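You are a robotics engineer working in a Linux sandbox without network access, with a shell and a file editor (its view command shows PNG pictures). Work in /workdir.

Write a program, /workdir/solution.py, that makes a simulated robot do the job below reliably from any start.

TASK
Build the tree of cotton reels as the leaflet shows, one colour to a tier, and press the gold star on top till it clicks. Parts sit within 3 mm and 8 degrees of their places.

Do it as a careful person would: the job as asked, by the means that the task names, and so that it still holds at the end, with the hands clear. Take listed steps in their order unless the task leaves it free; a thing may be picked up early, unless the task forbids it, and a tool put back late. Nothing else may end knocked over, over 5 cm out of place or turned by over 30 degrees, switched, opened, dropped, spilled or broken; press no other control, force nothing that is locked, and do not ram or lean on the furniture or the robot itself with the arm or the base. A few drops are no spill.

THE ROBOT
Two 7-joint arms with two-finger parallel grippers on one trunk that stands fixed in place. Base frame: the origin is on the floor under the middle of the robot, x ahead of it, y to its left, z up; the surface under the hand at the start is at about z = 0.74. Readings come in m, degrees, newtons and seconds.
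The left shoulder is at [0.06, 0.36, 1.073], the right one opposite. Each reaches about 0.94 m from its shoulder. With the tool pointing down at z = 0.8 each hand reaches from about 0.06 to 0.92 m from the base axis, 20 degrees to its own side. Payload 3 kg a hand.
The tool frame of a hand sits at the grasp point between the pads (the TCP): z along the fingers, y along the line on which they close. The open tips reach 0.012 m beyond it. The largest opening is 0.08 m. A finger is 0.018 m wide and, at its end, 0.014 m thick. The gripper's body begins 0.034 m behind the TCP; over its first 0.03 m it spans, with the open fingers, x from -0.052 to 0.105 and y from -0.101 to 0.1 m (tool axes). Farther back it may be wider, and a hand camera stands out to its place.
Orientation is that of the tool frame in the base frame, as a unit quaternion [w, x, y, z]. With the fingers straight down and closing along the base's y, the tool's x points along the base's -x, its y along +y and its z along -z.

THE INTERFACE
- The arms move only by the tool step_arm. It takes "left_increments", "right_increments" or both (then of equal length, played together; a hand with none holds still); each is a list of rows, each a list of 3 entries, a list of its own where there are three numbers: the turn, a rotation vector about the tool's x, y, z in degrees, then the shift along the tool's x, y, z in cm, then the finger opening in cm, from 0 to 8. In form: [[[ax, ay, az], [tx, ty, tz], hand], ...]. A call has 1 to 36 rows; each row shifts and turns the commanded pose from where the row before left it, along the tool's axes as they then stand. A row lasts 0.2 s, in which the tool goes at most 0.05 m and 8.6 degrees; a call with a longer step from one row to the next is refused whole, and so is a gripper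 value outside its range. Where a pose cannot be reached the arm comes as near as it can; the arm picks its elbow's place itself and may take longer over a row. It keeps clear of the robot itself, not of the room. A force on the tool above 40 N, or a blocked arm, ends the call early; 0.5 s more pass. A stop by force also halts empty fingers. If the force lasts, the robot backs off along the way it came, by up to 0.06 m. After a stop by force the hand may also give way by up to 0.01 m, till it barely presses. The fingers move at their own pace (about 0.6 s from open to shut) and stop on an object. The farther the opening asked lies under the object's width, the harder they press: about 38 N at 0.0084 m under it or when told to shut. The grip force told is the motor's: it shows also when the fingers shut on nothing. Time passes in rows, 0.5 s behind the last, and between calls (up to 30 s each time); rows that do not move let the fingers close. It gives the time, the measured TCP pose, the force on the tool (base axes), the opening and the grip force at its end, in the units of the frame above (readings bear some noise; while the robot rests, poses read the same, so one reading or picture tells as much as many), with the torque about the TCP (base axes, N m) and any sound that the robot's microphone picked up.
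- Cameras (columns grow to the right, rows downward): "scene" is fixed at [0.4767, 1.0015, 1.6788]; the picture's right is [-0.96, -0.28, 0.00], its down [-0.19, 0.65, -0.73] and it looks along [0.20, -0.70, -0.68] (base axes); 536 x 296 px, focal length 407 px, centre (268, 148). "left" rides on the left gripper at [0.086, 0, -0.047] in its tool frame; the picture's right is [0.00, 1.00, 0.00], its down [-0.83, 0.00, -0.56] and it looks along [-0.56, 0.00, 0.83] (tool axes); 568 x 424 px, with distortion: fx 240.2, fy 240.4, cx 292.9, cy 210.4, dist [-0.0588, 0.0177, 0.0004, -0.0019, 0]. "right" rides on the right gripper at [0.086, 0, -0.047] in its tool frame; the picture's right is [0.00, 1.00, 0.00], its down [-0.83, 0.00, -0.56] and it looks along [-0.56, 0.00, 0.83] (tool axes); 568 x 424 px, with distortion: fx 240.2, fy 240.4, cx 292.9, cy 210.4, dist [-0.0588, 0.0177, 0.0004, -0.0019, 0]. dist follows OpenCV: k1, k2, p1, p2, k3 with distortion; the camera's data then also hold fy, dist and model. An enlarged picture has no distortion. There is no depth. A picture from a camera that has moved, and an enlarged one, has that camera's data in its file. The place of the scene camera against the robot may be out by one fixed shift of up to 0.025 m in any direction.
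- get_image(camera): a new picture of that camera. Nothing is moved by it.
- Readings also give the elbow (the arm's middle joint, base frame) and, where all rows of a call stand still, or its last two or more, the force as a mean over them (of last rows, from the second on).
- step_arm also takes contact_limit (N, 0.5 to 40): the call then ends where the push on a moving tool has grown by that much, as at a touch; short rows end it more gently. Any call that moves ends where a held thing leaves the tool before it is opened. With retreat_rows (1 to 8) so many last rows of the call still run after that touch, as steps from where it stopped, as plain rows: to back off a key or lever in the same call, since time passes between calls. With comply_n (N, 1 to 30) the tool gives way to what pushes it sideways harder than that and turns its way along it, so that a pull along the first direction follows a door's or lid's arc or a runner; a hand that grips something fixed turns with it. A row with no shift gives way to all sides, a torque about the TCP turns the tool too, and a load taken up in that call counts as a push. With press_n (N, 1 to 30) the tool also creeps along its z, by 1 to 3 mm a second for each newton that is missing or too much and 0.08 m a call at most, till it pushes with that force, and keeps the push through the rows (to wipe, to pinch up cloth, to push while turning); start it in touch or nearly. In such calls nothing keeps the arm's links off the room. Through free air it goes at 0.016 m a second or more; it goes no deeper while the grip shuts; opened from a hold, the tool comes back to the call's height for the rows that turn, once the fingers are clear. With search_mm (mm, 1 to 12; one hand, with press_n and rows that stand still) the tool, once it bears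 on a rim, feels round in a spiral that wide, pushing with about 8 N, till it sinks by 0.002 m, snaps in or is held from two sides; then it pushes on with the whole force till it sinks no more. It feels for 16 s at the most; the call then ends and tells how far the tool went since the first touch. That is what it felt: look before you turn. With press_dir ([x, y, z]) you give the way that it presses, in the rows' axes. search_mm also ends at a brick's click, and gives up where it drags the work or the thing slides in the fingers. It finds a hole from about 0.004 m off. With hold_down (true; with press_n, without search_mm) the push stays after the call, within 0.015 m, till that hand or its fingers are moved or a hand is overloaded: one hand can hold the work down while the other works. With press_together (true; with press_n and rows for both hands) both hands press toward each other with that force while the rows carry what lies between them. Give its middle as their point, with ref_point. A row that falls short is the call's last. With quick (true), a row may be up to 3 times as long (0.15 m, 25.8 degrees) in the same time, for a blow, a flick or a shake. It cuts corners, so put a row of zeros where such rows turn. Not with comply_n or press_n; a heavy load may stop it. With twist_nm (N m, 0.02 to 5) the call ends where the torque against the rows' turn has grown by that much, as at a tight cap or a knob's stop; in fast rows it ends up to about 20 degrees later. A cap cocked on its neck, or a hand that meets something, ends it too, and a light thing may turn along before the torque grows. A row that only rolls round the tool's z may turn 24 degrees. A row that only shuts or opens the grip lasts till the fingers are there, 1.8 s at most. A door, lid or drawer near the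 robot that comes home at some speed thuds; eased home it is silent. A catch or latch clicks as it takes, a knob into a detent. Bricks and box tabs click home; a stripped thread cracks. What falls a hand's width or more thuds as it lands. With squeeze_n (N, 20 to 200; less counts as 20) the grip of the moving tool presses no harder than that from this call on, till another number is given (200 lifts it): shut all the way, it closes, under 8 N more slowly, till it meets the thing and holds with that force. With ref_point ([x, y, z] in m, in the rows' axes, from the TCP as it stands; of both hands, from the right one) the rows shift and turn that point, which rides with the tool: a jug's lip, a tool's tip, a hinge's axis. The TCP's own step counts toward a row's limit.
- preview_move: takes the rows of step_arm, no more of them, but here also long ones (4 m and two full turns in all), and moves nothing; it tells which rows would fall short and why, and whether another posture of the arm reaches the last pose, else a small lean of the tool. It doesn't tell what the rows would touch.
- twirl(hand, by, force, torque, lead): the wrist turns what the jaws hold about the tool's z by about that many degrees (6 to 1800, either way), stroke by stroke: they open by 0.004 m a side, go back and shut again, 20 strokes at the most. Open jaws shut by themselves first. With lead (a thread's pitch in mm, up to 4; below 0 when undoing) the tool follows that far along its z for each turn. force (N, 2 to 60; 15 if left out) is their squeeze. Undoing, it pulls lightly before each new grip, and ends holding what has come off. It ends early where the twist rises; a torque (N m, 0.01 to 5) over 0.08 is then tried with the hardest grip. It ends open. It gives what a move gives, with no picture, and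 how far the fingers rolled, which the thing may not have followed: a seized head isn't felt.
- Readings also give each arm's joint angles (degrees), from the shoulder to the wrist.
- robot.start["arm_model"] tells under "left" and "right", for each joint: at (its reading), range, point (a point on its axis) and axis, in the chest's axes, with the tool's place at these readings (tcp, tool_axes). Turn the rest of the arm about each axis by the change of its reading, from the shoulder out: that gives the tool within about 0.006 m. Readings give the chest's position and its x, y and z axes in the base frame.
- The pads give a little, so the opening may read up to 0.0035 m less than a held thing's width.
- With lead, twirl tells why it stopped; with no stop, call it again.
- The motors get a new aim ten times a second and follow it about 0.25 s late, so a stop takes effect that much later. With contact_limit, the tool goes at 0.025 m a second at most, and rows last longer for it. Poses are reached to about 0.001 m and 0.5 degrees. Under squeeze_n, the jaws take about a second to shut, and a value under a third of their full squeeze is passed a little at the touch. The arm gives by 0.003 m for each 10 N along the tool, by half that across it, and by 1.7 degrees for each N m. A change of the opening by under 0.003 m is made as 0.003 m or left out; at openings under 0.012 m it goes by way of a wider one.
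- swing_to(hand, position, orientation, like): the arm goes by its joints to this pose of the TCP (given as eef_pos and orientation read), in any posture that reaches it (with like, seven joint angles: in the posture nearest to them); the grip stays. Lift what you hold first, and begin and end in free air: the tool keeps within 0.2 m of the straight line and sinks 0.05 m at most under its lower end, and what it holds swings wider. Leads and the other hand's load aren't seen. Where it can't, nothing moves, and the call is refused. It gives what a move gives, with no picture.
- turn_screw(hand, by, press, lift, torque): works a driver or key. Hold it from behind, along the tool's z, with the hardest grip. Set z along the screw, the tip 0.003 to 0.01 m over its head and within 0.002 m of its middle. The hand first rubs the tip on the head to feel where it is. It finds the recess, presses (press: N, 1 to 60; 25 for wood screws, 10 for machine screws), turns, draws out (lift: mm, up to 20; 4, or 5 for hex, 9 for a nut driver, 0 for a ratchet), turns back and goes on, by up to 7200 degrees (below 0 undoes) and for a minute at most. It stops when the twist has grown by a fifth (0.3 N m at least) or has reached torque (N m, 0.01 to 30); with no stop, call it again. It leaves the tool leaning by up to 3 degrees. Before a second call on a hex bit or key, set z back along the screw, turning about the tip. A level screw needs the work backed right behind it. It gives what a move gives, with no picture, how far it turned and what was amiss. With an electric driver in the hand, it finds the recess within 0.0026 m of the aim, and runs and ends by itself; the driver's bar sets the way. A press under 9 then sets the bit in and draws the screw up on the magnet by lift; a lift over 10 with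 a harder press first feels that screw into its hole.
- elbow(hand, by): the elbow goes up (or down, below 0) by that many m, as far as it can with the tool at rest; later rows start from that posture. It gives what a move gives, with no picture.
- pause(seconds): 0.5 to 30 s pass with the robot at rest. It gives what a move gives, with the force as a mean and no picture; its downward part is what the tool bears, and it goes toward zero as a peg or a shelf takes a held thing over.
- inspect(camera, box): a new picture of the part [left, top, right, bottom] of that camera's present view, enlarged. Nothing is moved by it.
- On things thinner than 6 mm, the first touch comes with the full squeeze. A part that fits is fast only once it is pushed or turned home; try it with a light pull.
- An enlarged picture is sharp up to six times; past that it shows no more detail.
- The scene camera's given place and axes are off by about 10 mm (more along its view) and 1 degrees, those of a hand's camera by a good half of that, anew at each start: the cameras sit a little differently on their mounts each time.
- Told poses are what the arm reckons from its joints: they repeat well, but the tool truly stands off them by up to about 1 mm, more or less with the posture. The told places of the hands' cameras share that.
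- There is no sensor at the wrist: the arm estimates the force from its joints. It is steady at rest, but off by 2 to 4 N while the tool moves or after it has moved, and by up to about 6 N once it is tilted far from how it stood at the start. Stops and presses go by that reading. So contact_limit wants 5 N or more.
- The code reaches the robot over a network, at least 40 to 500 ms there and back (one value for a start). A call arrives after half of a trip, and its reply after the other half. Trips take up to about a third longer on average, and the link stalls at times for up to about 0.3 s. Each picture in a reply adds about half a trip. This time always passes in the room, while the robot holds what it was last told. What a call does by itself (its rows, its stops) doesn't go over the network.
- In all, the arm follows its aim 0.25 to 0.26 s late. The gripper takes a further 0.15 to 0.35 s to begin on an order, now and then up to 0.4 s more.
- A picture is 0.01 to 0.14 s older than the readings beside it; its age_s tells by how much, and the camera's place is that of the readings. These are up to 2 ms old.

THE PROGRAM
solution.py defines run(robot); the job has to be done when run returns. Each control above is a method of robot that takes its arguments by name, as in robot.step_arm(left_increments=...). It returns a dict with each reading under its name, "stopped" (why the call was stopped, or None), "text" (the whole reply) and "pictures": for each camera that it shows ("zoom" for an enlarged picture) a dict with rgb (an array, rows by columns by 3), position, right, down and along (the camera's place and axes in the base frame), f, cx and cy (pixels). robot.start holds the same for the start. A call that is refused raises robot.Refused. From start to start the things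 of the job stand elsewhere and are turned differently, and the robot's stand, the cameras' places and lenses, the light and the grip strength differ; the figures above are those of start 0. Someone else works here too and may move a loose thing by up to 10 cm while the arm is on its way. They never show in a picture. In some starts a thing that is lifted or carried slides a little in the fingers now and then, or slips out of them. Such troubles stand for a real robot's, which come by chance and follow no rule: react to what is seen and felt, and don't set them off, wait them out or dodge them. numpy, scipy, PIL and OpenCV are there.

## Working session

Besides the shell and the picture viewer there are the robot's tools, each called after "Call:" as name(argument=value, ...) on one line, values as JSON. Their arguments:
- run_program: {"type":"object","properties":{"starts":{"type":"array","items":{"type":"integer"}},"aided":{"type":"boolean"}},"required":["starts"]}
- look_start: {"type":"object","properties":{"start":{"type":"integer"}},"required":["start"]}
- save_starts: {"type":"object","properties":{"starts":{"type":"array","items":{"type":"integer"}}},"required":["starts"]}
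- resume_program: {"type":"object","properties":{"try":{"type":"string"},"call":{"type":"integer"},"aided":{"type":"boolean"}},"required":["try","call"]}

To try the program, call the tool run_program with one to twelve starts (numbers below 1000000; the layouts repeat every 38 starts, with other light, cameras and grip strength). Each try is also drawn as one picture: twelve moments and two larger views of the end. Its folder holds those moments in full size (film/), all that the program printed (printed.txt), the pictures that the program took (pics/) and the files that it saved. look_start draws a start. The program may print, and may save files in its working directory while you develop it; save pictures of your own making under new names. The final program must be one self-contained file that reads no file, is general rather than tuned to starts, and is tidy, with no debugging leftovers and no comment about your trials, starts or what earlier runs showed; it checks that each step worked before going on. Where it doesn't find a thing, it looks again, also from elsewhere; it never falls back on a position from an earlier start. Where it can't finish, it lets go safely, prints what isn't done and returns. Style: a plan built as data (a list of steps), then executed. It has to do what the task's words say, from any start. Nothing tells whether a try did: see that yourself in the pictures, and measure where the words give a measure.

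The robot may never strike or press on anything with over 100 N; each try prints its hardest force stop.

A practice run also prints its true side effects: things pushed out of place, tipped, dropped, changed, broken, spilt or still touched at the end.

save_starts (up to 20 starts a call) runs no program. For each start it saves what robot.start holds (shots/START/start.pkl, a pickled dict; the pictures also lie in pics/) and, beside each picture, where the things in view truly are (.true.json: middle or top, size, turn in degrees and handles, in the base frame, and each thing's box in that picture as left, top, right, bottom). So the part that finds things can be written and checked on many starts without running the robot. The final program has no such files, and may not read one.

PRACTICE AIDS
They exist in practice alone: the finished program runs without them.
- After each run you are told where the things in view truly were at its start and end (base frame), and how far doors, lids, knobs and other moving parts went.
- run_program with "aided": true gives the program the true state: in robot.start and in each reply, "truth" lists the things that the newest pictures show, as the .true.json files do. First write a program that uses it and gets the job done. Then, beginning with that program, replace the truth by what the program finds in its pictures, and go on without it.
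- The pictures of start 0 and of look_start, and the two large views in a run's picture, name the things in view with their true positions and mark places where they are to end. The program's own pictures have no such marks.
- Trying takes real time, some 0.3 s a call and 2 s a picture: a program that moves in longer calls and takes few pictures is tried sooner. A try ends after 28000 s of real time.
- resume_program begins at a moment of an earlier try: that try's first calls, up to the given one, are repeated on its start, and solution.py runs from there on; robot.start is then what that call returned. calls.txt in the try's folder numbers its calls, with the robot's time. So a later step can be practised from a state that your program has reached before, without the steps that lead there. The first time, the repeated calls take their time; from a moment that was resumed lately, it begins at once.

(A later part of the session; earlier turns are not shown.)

```bash
cd /workdir && cat src/80_job.py
```

```text
# ---------------------------------------------------------------------------------------------
# The job
# ---------------------------------------------------------------------------------------------

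ATTEMPTS = 10
TOUCH, BUMP = 7.0, 10.0
FIRM_IN_FINGERS, FIRM = 18.0, 36.0
WRIST_PLAY = 0.7


class Builder:
    def __init__(self, robot):
        self.scene = Scene(robot)
        self.clicked = False

    def carry_out(self, step):
        """Does a step of the plan, and after a mishap does it again. Tells whether it got done."""
        for attempt in range(ATTEMPTS):
            try:
                if attempt:
                    self.recover()
                step.action(self, *step.details)
                return True
            except Trouble as trouble:
                print(f"Trouble: {trouble}")
        return False

    def recover(self):
        scene, where = self.scene, self.scene.active.pose.p
        self.free_hand()
        if scene.stood:
            scene.locate_tree()
            if scene.missing():
                scene.search(where)

    # The steps of the plan

    def get_bearings(self):
        self.scene.find_base()
        for hand in self.scene.hands:
            self.scene.calibrate(hand)

    def find_parts(self):
        for look in self.scene.sweep():
            self.scene.take_stock(look)
        if self.scene.missing():
            self.scene.search(self.scene.tree[0].pose.p)

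    def fit_part(self, shape, disc_shape, socket):
        """Takes a loose part of that shape and seats it, by way of free spots if it has to."""
        disc = self.scene.seated(disc_shape)
        for _ in range(8):
            goal = self.socket_goal(disc, socket)
            if any(Part(shape, goal.pose).meets(part) for part in self.scene.tree if part.shape is shape):
                return
            carry = self.choose_carry(shape, goal)
            self.pick(carry)
            if carry.goal is goal:
                self.seat(carry.hand, disc, socket)
            elif carry.goal.dragged:
                self.drag(carry)
            else:
                self.set_down(carry.hand, carry.goal)
        raise Trouble(f"the {shape.name} gets no nearer to its place")

    def check_reels(self, reel, disc_shape):
        """Looks whether each peg of the disc still has its reel, and fills any that is empty."""
        scene = self.scene
        look = scene.locate_tree()
        for part in [part for part in scene.tree if part.shape is reel]:
            if has_gone(look.view, part, scene.others(part) + look.hiding):
                scene.tree.remove(part)
        for peg in range(len(disc_shape.pegs)):
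            self.fit_part(reel, disc_shape, peg)

    def cap(self, cover, disc_shape):
        """Puts a tier or the star on the post of a disc. Work on a tier may turn it, so it is lined up first."""
        if disc_shape is not BASE:
            self.true_up(disc_shape)
        self.fit_part(cover, disc_shape, POST)

    def true_up(self, shape):
        """Turns a tier by the tip of its post until it lines up with the base."""
        scene, tier = self.scene, self.scene.seated(shape)
        for allowed in np.linspace(0.0011, 0.0023, 5):
            scene.locate_tree()
            error = wrap(scene.tree[0].pose.yaw - tier.pose.yaw, shape.period)
            pegs_off = np.radians(abs(error)) * np.hypot(*shape.pegs[0][:2])
            tip = tier.pose.apply((shape.height + 0.004) * UP)
            if pegs_off < allowed or any(np.linalg.norm(part.middle - tip) < 0.03 for part in scene.loose):
                return
            hand = min(scene.hands, key=lambda hand: apart(hand.shoulder, tip))
            self.close_in(hand, Stance(tip, hand.heading(tip), 0.0), 2 * POST_RADIUS + RELEASE_GAP)
            hand.set_opening(0.0)
            hand.move(replace(hand.aim, yaw=hand.aim.yaw + error + np.copysign(WRIST_PLAY, error)))
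            scene.move_disc(tier, tier.pose @ upright(0, 0, 0, error))
            self.let_go(hand)
        raise Trouble(f"the {shape.name} does not line up with the base")

    def press_star(self):
        """Unless it has clicked already, pushes the star home with the fingertips on its two level arms."""
        scene, star = self.scene, self.scene.seated(STAR)
        if not self.clicked:
            arms = star.pose.apply((STAR.grip_heights[0] + 0.012) * UP)
            hand = min(scene.hands, key=lambda hand: apart(hand.shoulder, arms))
            hand.opening = 0.024
            over = scene.above(hand, Stance(arms, wrap(star.pose.yaw, 180), 0.0))
            scene.travel(hand, over)
            hand.trim(over, 0.0005)
            hand.heard = ""
            hand.lower(hand.pose.p[2] - arms[2] + 0.02, FIRM, shift=0.002)
            self.listen(hand)
            hand.move(over)
        if not self.clicked:
            raise Trouble("the star has not clicked")

    def stand_clear(self):
        self.scene.park()

    # Choosing

    def socket_goal(self, disc, socket):
        """Where a part ends that goes on that peg of the disc, or on its post."""
        at = (disc.shape.deck + POST_HEIGHT) * UP if socket == POST else disc.shape.pegs[socket]
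        return Goal(upright(*disc.pose.apply(at), self.scene.tree[0].pose.yaw))

    def choose_carry(self, shape, goal):
        """The next carry toward getting a part of that shape to the goal, after a fresh look."""
        scene = self.scene

        def effort(part):
            crowding = sum(max(0.0, 0.045 + other.shape.radius - apart(part.middle, other.middle))
                           for other in scene.others(part))
            return not part.fallen, apart(part.middle, goal.pose.p) + 5 * crowding

        if not scene.about(shape):
            raise Trouble(f"no {shape.name} is to be seen")
        expected = min(scene.about(shape), key=effort).middle
        scene.look_round(expected)
        part = min(scene.about(shape), key=lambda part: apart(part.middle, expected), default=None)
        if part is None or apart(part.middle, expected) > 0.14:
            raise Trouble(f"the {shape.name} has gone from its place")
        planner = Planner(scene, part)
        carry = planner.toward(goal)
        if carry is NO_CARRY and planner.is_beyond_reach():
            raise Trouble(f"the {shape.name} is out of reach")
        return self.make_room(part) if carry is NO_CARRY else carry

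    def make_room(self, blocked):
        """A carry that takes a neighbour away from a part that neither hand can get at."""
        scene = self.scene
        top = max(number for number, part in enumerate(scene.tree) if part.shape.pegs)
        movable = [part for part in scene.loose + scene.tree[top + 1:] if part is not blocked]
        for part in sorted(movable, key=lambda part: apart(part.middle, blocked.middle) - part.shape.radius)[:4]:
            planner = Planner(scene, part)
            carry = cheapest(planner.carry(spot) for spot in planner.spots(part.middle, 30)
                             if apart(spot.pose.p, blocked.middle) > part.shape.radius + 0.12)
            if carry is not NO_CARRY and apart(part.middle, blocked.middle) < part.shape.radius + 0.1:
                if part in scene.tree:
                    scene.tree.remove(part)
                    scene.loose.append(part)
                return carry
        raise Trouble(f"neither hand can get at the {blocked.shape.name}")

    # Handling

    def close_in(self, hand, stance, opening):
        """Brings the open fingers down to the stance."""
        hand.opening = opening
        over = self.scene.above(hand, stance)
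        self.scene.travel(hand, over)
        hand.trim(over, 0.0007)
        if hand.lower(over.p[2] - stance.p[2], BUMP) and hand.pose.p[2] > stance.p[2] + 0.003:
            hand.failed.append(stance)
            raise Trouble("something is in the way of the fingers")

    def pick(self, carry):
        scene, hand, part, grasp = self.scene, carry.hand, carry.part, carry.grasp
        hand.opening = grasp.opening
        scene.travel(hand, scene.above(hand, grasp.stance))
        seen = scene.look_at(hand, part)
        if seen.score < GOOD_FIT:
            scene.loose.remove(part)
            hand.failed.append(grasp.stance)
            raise Trouble(f"the {part.shape.name} is no longer where it was")
        tool, part.pose = seen.pose @ part.pose.inverse() @ grasp.stance.pose, seen.pose
        yaw = grasp.stance.yaw + wrap(bearing(tool.R[:, 1]) - 90 - grasp.stance.yaw)
        self.close_in(hand, Stance(tool.p, yaw, grasp.stance.tilt), grasp.opening)
        hand.set_opening(0.0)
        if not (hand.width > 0.006 if carry.goal.dragged else abs(hand.width - grasp.width + 0.001) < 0.003):
            hand.failed.append(grasp.stance)
            raise Trouble(f"the fingers have not closed on the {part.shape.name}")
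        seen = scene.look_at(hand, part)
        scene.loose.remove(part)
        hand.held = Part(part.shape, seen.pose if seen.score > 0.3 else part.pose).held_at(hand.pose)
        hand.grip = hand.width

    def drag(self, carry):
        """Draws the held part over the table to its goal and leaves it there."""
        hand, part = carry.hand, carry.part
        hand.move(hand.aim.shifted((carry.goal.pose.p - part.pose.p) * [1, 1, 0]), shift=0.004)
        self.let_go(hand, replace(part, pose=carry.goal.pose))

    def placing(self, hand, goal, keep_yaw=False):
        """The best stance in which the hand can put what it holds on the goal."""
        options = placings(hand, hand.held, hand.width, goal, self.scene.ground())
        stance = best_placing(options, hand.aim.yaw, keep_yaw or goal.fixes_turn(hand.held.shape))[1]
        if stance is None:
            raise Trouble(f"the {hand.held.shape.name} cannot be put there as it sits in the fingers")
        return stance

    def take_aim(self, hand, disc, socket):
        """Looks at the held part and at the disc from close by. Gives the stance that seats the part."""
        scene = self.scene
        for _ in range(4):
            scene.travel(hand, scene.sight(hand, self.placing(hand, self.socket_goal(disc, socket)), disc))
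            scene.check_grip(hand)
            if not scene.follow_disc(hand.look(disc.corners), hand.in_the_way(), disc):
                scene.locate_tree()
                continue
            place = self.placing(hand, self.socket_goal(disc, socket), keep_yaw=True)
            if abs(place.yaw - hand.aim.yaw) < 10 and abs(place.tilt - hand.aim.tilt) < 3:
                return place
        raise Trouble("the part cannot be lined up with its place")

    def seat(self, hand, disc, socket):
        """Puts the held part on its peg or post, lets go, and looks whether it has stayed there."""
        scene, shape = self.scene, hand.held.shape
        if not any(self.slip_over(hand, disc, socket, feel=attempt > 0) for attempt in range(4)):
            raise Trouble(f"the {shape.name} does not go down over its place")
        goal, now = self.socket_goal(disc, socket).pose, hand.pose @ hand.held.pose
        part = Part(shape, upright(*goal.p[:2], max(goal.p[2], now.p[2]), now.yaw))
        self.let_go(hand, part)
        seen = scene.look_at(hand, part)
        scene.loose.remove(part)
        if seen.score < GOOD_FIT or np.linalg.norm(seen.pose.p - part.pose.p) > 0.004:
            raise Trouble(f"the {shape.name} has not stayed in its place")
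        scene.tree.append(Part(shape, upright(*goal.p, seen.pose.yaw)))

    def slip_over(self, hand, disc, socket, feel):
        """Lowers the held part over its peg or post. Tells whether it went down; if not, it is lifted again.

        A reel is left a hair above the deck, as a push on it would shift the light base.
        """
        entry, beyond = (SPIGOT_HEIGHT, 0.006) if socket == POST else (PEG_HEIGHT, -0.001)
        place = self.take_aim(hand, disc, socket)
        over = self.scene.above(hand, place)

        def short():
            return hand.pose.p[2] - place.p[2]

        self.scene.travel(hand, over)
        hand.heard = ""
        if not hand.lower(over.p[2] - place.p[2] - entry - 0.004, BUMP):
            hand.trim(place, 0.00035)
            hand.lower(short() + beyond, TOUCH, shift=0.003)
            if feel and abs(short() - entry) < 0.003:
                hand.feel_for_hole()
            if hand.held.shape is STAR and short() < entry - 0.003:
                if not self.listen(hand):
                    hand.lower(short() + 0.008, FIRM_IN_FINGERS, shift=0.002)
                    self.listen(hand)
                return True
            if 0.003 < short() < entry - 0.002:
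                hand.lower(short() + beyond, TOUCH, shift=0.003)
            if short() < 0.003:
                return True
        hand.move(hand.aim.at_least(over.p[2]))
        return False

    def listen(self, hand):
        self.clicked |= "snap" in hand.heard or "click" in hand.heard
        return self.clicked

    def set_down(self, hand, goal):
        """Puts the held part on a free spot of the table."""
        scene = self.scene
        scene.travel(hand, scene.above(hand, self.placing(hand, goal)))
        scene.check_grip(hand)
        place = self.placing(hand, goal)
        scene.travel(hand, scene.above(hand, place))
        if not hand.lower(hand.aim.p[2] - place.p[2] - 0.006, BUMP):
            hand.lower(0.014, TOUCH, shift=0.003)
        if hand.pose.p[2] > place.p[2] + 0.005:
            hand.failed.append(place)
            raise Trouble("the spot is not free")
        self.let_go(hand, Part(hand.held.shape, goal.pose, fallen=goal.pose.lean > 45))

    def let_go(self, hand, left=None):
        """Opens the fingers and lifts them clear. Left is the part as it then stands."""
        hand.ease()
        hand.held = None
        if left:
            self.scene.loose.append(left)
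        hand.set_opening(hand.width + RELEASE_GAP)
        hand.move(hand.drawn_in(self.scene.above(hand, hand.aim)))

    def free_hand(self):
        """Leaves the working hand empty and clear of everything. What it holds goes on the table."""
        scene, hand = self.scene, self.scene.active
        if not hand.held:
            return self.let_go(hand)
        hand.move(hand.drawn_in(scene.above(hand, hand.aim)))
        shape, ground = hand.held.shape, scene.ground()
        spots = list(islice(scene.free_spots(shape, hand.pose.p, ground), 30))
        goals = [Goal(spot, shape.sway) for spot in spots]
        if not shape.period:
            goals += [Goal(lying(shape, way).shifted(spot.p)) for spot in spots for way in range(0, 180, 45)]
        for goal in goals:
            if placings(hand, hand.held, hand.width, goal, ground):
                return self.set_down(hand, goal)
        self.lay_down(hand, next(iter(spots), upright(*hand.pose.p)))

    def lay_down(self, hand, spot):
        """Lowers the held part over the spot, however it sits in the fingers, and lets go where it touches."""
        scene, part = self.scene, hand.in_the_way()[1]
        scene.travel(hand, hand.drawn_in(scene.above(hand, hand.aim.shifted((spot.p - part.middle) * [1, 1, 0]))))
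        hand.lower(hand.outline(hand.aim)[:, 2].min() - scene.table, TOUCH)
        self.let_go(hand)


Step = namedtuple("Step", "text action details")


def make_plan():
    plan = [Step("find the base", Builder.get_bearings, ()), Step("find the parts", Builder.find_parts, ())]
    for disc, reel, cover in LEAFLET:
        far_first = sorted(range(len(disc.pegs)), key=lambda peg: -disc.pegs[peg][0])
        for number, peg in enumerate(far_first, 1):
            plan.append(Step(f"put {reel.name} {number} on the {disc.name}", Builder.fit_part, (reel, disc, peg)))
        plan.append(Step(f"see that the {disc.name} has all its reels", Builder.check_reels, (reel, disc)))
        plan.append(Step(f"put the {cover.name} on the post of the {disc.name}", Builder.cap, (cover, disc)))
        if cover is not STAR:
            plan.append(Step(f"line the {cover.name} up with the base", Builder.true_up, (cover,)))
    return plan + [Step("press the star till it clicks", Builder.press_star, ()),
                   Step("take the hands clear", Builder.stand_clear, ())]


def run(robot):
    builder, plan = Builder(robot), make_plan()
    for number, step in enumerate(plan):
        if not builder.carry_out(step):
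            print("Not done: " + "; ".join(later.text for later in plan[number:]))
            for wind_up in (builder.free_hand, builder.stand_clear):
                with suppress(Trouble):
                    wind_up()
            return
        print(f"Done: {step.text}")
```

```bash
cd /workdir && cp devtail_plain.py devtail.py && ./mk.sh && grep -c "belief" solution.py; python -c "import ast;ast.parse(open('solution.py').read())" && cp -r src src_v4 && cat src/10_head.py src/20_parts.py
```

```text
1921 solution.py
0
"""Builds the tree of cotton reels that the leaflet shows and presses the star on top.

The job is a list of steps (see make_plan). Parts are found by drawing models of them into the
hand cameras' pictures and fitting the drawn edges to the seen ones. Grasps are chosen against a
model of the hand, the arm's reach and everything that stands on the table.

Lengths are in metres, angles in degrees and forces in newtons, in the robot's base frame.
"""
from collections import namedtuple
from contextlib import suppress
from dataclasses import dataclass, field, replace
from functools import cache, cached_property
from itertools import chain, islice, product

import cv2
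import numpy as np
from scipy import ndimage
from scipy.optimize import least_squares
from scipy.spatial.transform import Rotation

UP = np.array([0.0, 0.0, 1.0])


class Trouble(Exception):
    """A move or a look did not come out as it should."""


# ---------------------------------------------------------------------------------------------
# Poses
# ---------------------------------------------------------------------------------------------

def turn(axis, degrees):
    return Rotation.from_euler(axis, degrees, degrees=True).as_matrix()


def wrap(angle, period=360.0):
    return (angle + period / 2) % period - period / 2


def bearing(vector):
    return np.degrees(np.arctan2(vector[1], vector[0]))


def level(degrees):
    """The level unit vector with that bearing."""
    return np.array([np.cos(np.radians(degrees)), np.sin(np.radians(degrees)), 0.0])


def apart(a, b):
    """The distance between two points as seen from above."""
    return float(np.hypot(a[0] - b[0], a[1] - b[1]))


@dataclass(frozen=True, eq=False)
class Pose:
    p: np.ndarray
    R: np.ndarray = field(default_factory=lambda: np.eye(3))

    def __matmul__(self, other):
        return Pose(self.apply(other.p), self.R @ other.R)

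    def apply(self, points):
        return np.asarray(points) @ self.R.T + self.p

    def inverse(self):
        return Pose(-self.R.T @ self.p, self.R.T)

    def shifted(self, shift):
        return Pose(self.p + shift, self.R)

    def nudged(self, by):
        """Shifted by by[:3] and turned by the rotation vector by[3:], both in its own axes."""
        return self @ Pose(np.asarray(by[:3]), Rotation.from_rotvec(by[3:], degrees=True).as_matrix())

    @property
    def yaw(self):
        return bearing(self.R[:, 0])

    @property
    def lean(self):
        return float(np.degrees(np.arccos(np.clip(self.R[2, 2], -1, 1))))


def upright(x, y, z, yaw=0.0):
    return Pose(np.array([x, y, z], float), turn("z", yaw))


# ---------------------------------------------------------------------------------------------
# The parts of the kit. A part's frame lies in the middle of its underside, with z up its axis.
# ---------------------------------------------------------------------------------------------

COLOURS = ("white", "wood", "green", "red", "gold")
WHITE, WOOD, GREEN, RED, GOLD, UNKNOWN = range(6)


def circle(radius, z=0.0, count=24):
    return np.array([radius * level(360 * i / count) + z * UP for i in range(count)])


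class Cylinder:
    def __init__(self, colour, radius, bottom, top, at=(0.0, 0.0)):
        self.colour, self.radius, self.bottom, self.top = colour, radius, bottom, top
        self.at = np.array([at[0], at[1], 0.0])
        self.corners = self.at + np.vstack([circle(1.01 * radius, z) for z in (bottom, top)])

    def span(self, origin, rays):
        """How far along each ray it enters and leaves the solid."""
        near, far = round_span((origin - self.at)[:2], rays[..., :2], self.radius)
        low, high = (self.bottom - origin[2]) / rays[..., 2], (self.top - origin[2]) / rays[..., 2]
        return np.maximum(near, np.minimum(low, high)), np.minimum(far, np.maximum(low, high))


class Ball:
    def __init__(self, colour, radius, at):
        self.colour, self.radius, self.at = colour, radius, at
        self.corners = at + np.vstack([circle(1.1 * radius, z, 8) for z in (-radius, radius)])

    def span(self, origin, rays):
        return round_span(origin - self.at, rays, self.radius)


class Prism:
    """A convex outline of (y, z) points, drawn out along x."""

    def __init__(self, colour, outline, half_depth):
        self.colour = colour
        flat = np.insert(np.array(outline, float), 0, 0.0, axis=1)
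        normals = np.cross(np.roll(flat, -1, axis=0) - flat, [1, 0, 0])
        normals *= np.sign(np.sum(normals * (flat - flat.mean(axis=0)), axis=1))[:, None]
        self.normals = np.vstack([normals, [[1, 0, 0], [-1, 0, 0]]])
        self.limits = np.r_[np.sum(normals * flat, axis=1), half_depth, half_depth]
        self.corners = np.vstack([flat + [side * half_depth, 0, 0] for side in (-1, 1)])

    def span(self, origin, rays):
        rate = rays @ self.normals.T
        far = (self.limits - self.normals @ origin) / rate
        return np.where(rate < 0, far, -np.inf).max(axis=-1), np.where(rate > 0, far, np.inf).min(axis=-1)


def round_span(origin, rays, radius):
    a, b = np.sum(rays * rays, axis=-1), rays @ origin
    root = np.sqrt(b * b - a * (origin @ origin - radius * radius))
    return (-b - root) / a, (-b + root) / a


@dataclass(frozen=True, eq=False)
class Shape:
    name: str
    solids: tuple
    radius: float = 0.0
    height: float = 0.0
    grip_width: float = 0.0
    grip_heights: tuple = ()   # where the pads may take it, the best first
    period: float = 0.0        # the turn after which it looks the same; 0 for a reel
    deck: float = 0.0          # the height of the face on which reels stand
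    pegs: tuple = ()
    beads: tuple = ()
    leans: tuple = ()          # at which it may come to rest after a fall
    sway: float = 0.0          # the lean from which it rights itself when let go

    @cached_property
    def corners(self):
        return np.vstack([solid.corners for solid in self.solids])

    @cached_property
    def underside(self):
        return np.vstack([circle(radius) for radius in np.arange(0.0, self.radius - 0.005, 0.02)])


REEL_RADIUS, REEL_HEIGHT = 0.016, 0.044
PEG_RADIUS, PEG_HEIGHT = 0.0032, 0.018
POST_RADIUS, POST_HEIGHT = 0.010, 0.045
SPIGOT_RADIUS, SPIGOT_HEIGHT = 0.005, 0.012
BEAD_RADIUS, BEAD_HEIGHT = 0.0045, 0.0035
THREAD_RADIUS, LABEL_INNER, LABEL_OUTER = 0.01525, 0.0056, 0.0125
FOOT_RADIUS, FOOT_HEIGHT, STAR_THICKNESS = 0.0256, 0.005, 0.011


def reel_shape(colour):
    film = 0.00002
    return Shape(f"{COLOURS[colour]} reel", (
        Cylinder(WOOD, THREAD_RADIUS - film, 0.0, REEL_HEIGHT),
        Cylinder(WOOD, REEL_RADIUS, 0.0, 0.0022),
        Cylinder(WOOD, REEL_RADIUS, 0.0406, 0.0433),
        Cylinder(colour, THREAD_RADIUS, 0.0045, 0.0395),
        Cylinder(colour, LABEL_OUTER, -film, REEL_HEIGHT + film),
        Cylinder(WOOD, LABEL_INNER, -2 * film, REEL_HEIGHT + 2 * film),
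    ), REEL_RADIUS, REEL_HEIGHT, 2 * REEL_RADIUS, (0.033, 0.038), leans=(30, 60, 90), sway=22.0)


def disc_shape(name, radius, deck, chamfer, count, peg_ring, bead_ring):
    """A round board with a post, and a ring of pegs with beads between. One peg lies along -x."""
    period = 360 / count
    pegs = tuple(peg_ring * level(180 + period * i) + deck * UP for i in range(count))
    beads = tuple(bead_ring * level(period * i) + (deck + BEAD_HEIGHT) * UP for i in range(count))
    shoulder = deck + POST_HEIGHT
    solids = (Cylinder(WOOD, radius, 0.0, deck - chamfer),
              Cylinder(WOOD, radius - chamfer, 0.0, deck),
              Cylinder(WOOD, POST_RADIUS, deck, shoulder),
              Cylinder(WOOD, SPIGOT_RADIUS, shoulder, shoulder + SPIGOT_HEIGHT),
              *(Cylinder(WOOD, PEG_RADIUS, deck, deck + PEG_HEIGHT, peg) for peg in pegs),
              *(Ball(RED, BEAD_RADIUS, bead) for bead in beads))
    return Shape(name, solids, radius, shoulder + SPIGOT_HEIGHT, 2 * POST_RADIUS,
                 (shoulder - 0.010, shoulder - 0.005), period, deck, pegs, beads, leans=(20,), sway=20.0)


def star_shape(outer=0.0302, inner=0.0144, middle=0.0339):
    """A five-pointed plate that faces along x, on a neck and a round foot."""

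    def point(radius, angle):
        return radius * np.sin(np.radians(angle)), middle + radius * np.cos(np.radians(angle))

    arms = [Prism(GOLD, [point(0, 0), point(inner, a - 36), point(outer, a), point(inner, a + 36)], STAR_THICKNESS / 2)
            for a in range(0, 360, 72)]
    solids = (Cylinder(GOLD, FOOT_RADIUS, 0.0, FOOT_HEIGHT), Cylinder(GOLD, 0.009, FOOT_HEIGHT, 0.018), *arms)
    half_width, side_height = point(outer, 72)
    return Shape("star", solids, half_width, middle + outer, 2 * half_width, (side_height + 0.002,), 180.0,
                 leans=(45, 100), sway=38.0)


REELS = {colour: reel_shape(colour) for colour in (GREEN, RED, WHITE)}
BASE = disc_shape("base", 0.098, 0.022, 0.003, 7, 0.076, 0.083)
LARGE_TIER = disc_shape("large tier", 0.075, 0.008, 0.001, 5, 0.056, 0.063)
SMALL_TIER = disc_shape("small tier", 0.055, 0.008, 0.001, 3, 0.036, 0.043)
STAR = star_shape()

# What the leaflet shows, from the bottom up: each disc, its reels, and what goes on its post.
LEAFLET = ((BASE, REELS[GREEN], LARGE_TIER), (LARGE_TIER, REELS[RED], SMALL_TIER), (SMALL_TIER, REELS[WHITE], STAR))
KIT = {shape: count for disc, reel, cover in LEAFLET for shape, count in ((reel, len(disc.pegs)), (cover, 1))}
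POST = -1


@dataclass(eq=False)
class Part:
    shape: Shape
    pose: Pose
    fallen: bool = False   # it need not be upright, nor on the table

    @property
    def corners(self):
        return self.pose.apply(self.shape.corners)

    @property
    def middle(self):
        return self.pose.apply(self.shape.height / 2 * UP)

    def meets(self, other):
        """Whether the two are too close to be different parts."""
        if not (self.fallen or other.fallen) and abs(self.pose.p[2] - other.pose.p[2]) < 0.005:
            return apart(self.pose.p, other.pose.p) < self.shape.radius + other.shape.radius - 0.008
        return np.linalg.norm(self.middle - other.middle) < 0.024

    def held_at(self, tool):
        """The part in the frame of a tool at that pose. A reel's ends are alike: its top is the one nearer the palm."""
        grip = tool.inverse() @ self.pose
        if not self.shape.period and grip.R[2, 2] > 0:
            grip = grip @ Pose(self.shape.height * UP, turn("x", 180))
        return Part(self.shape, grip)
```

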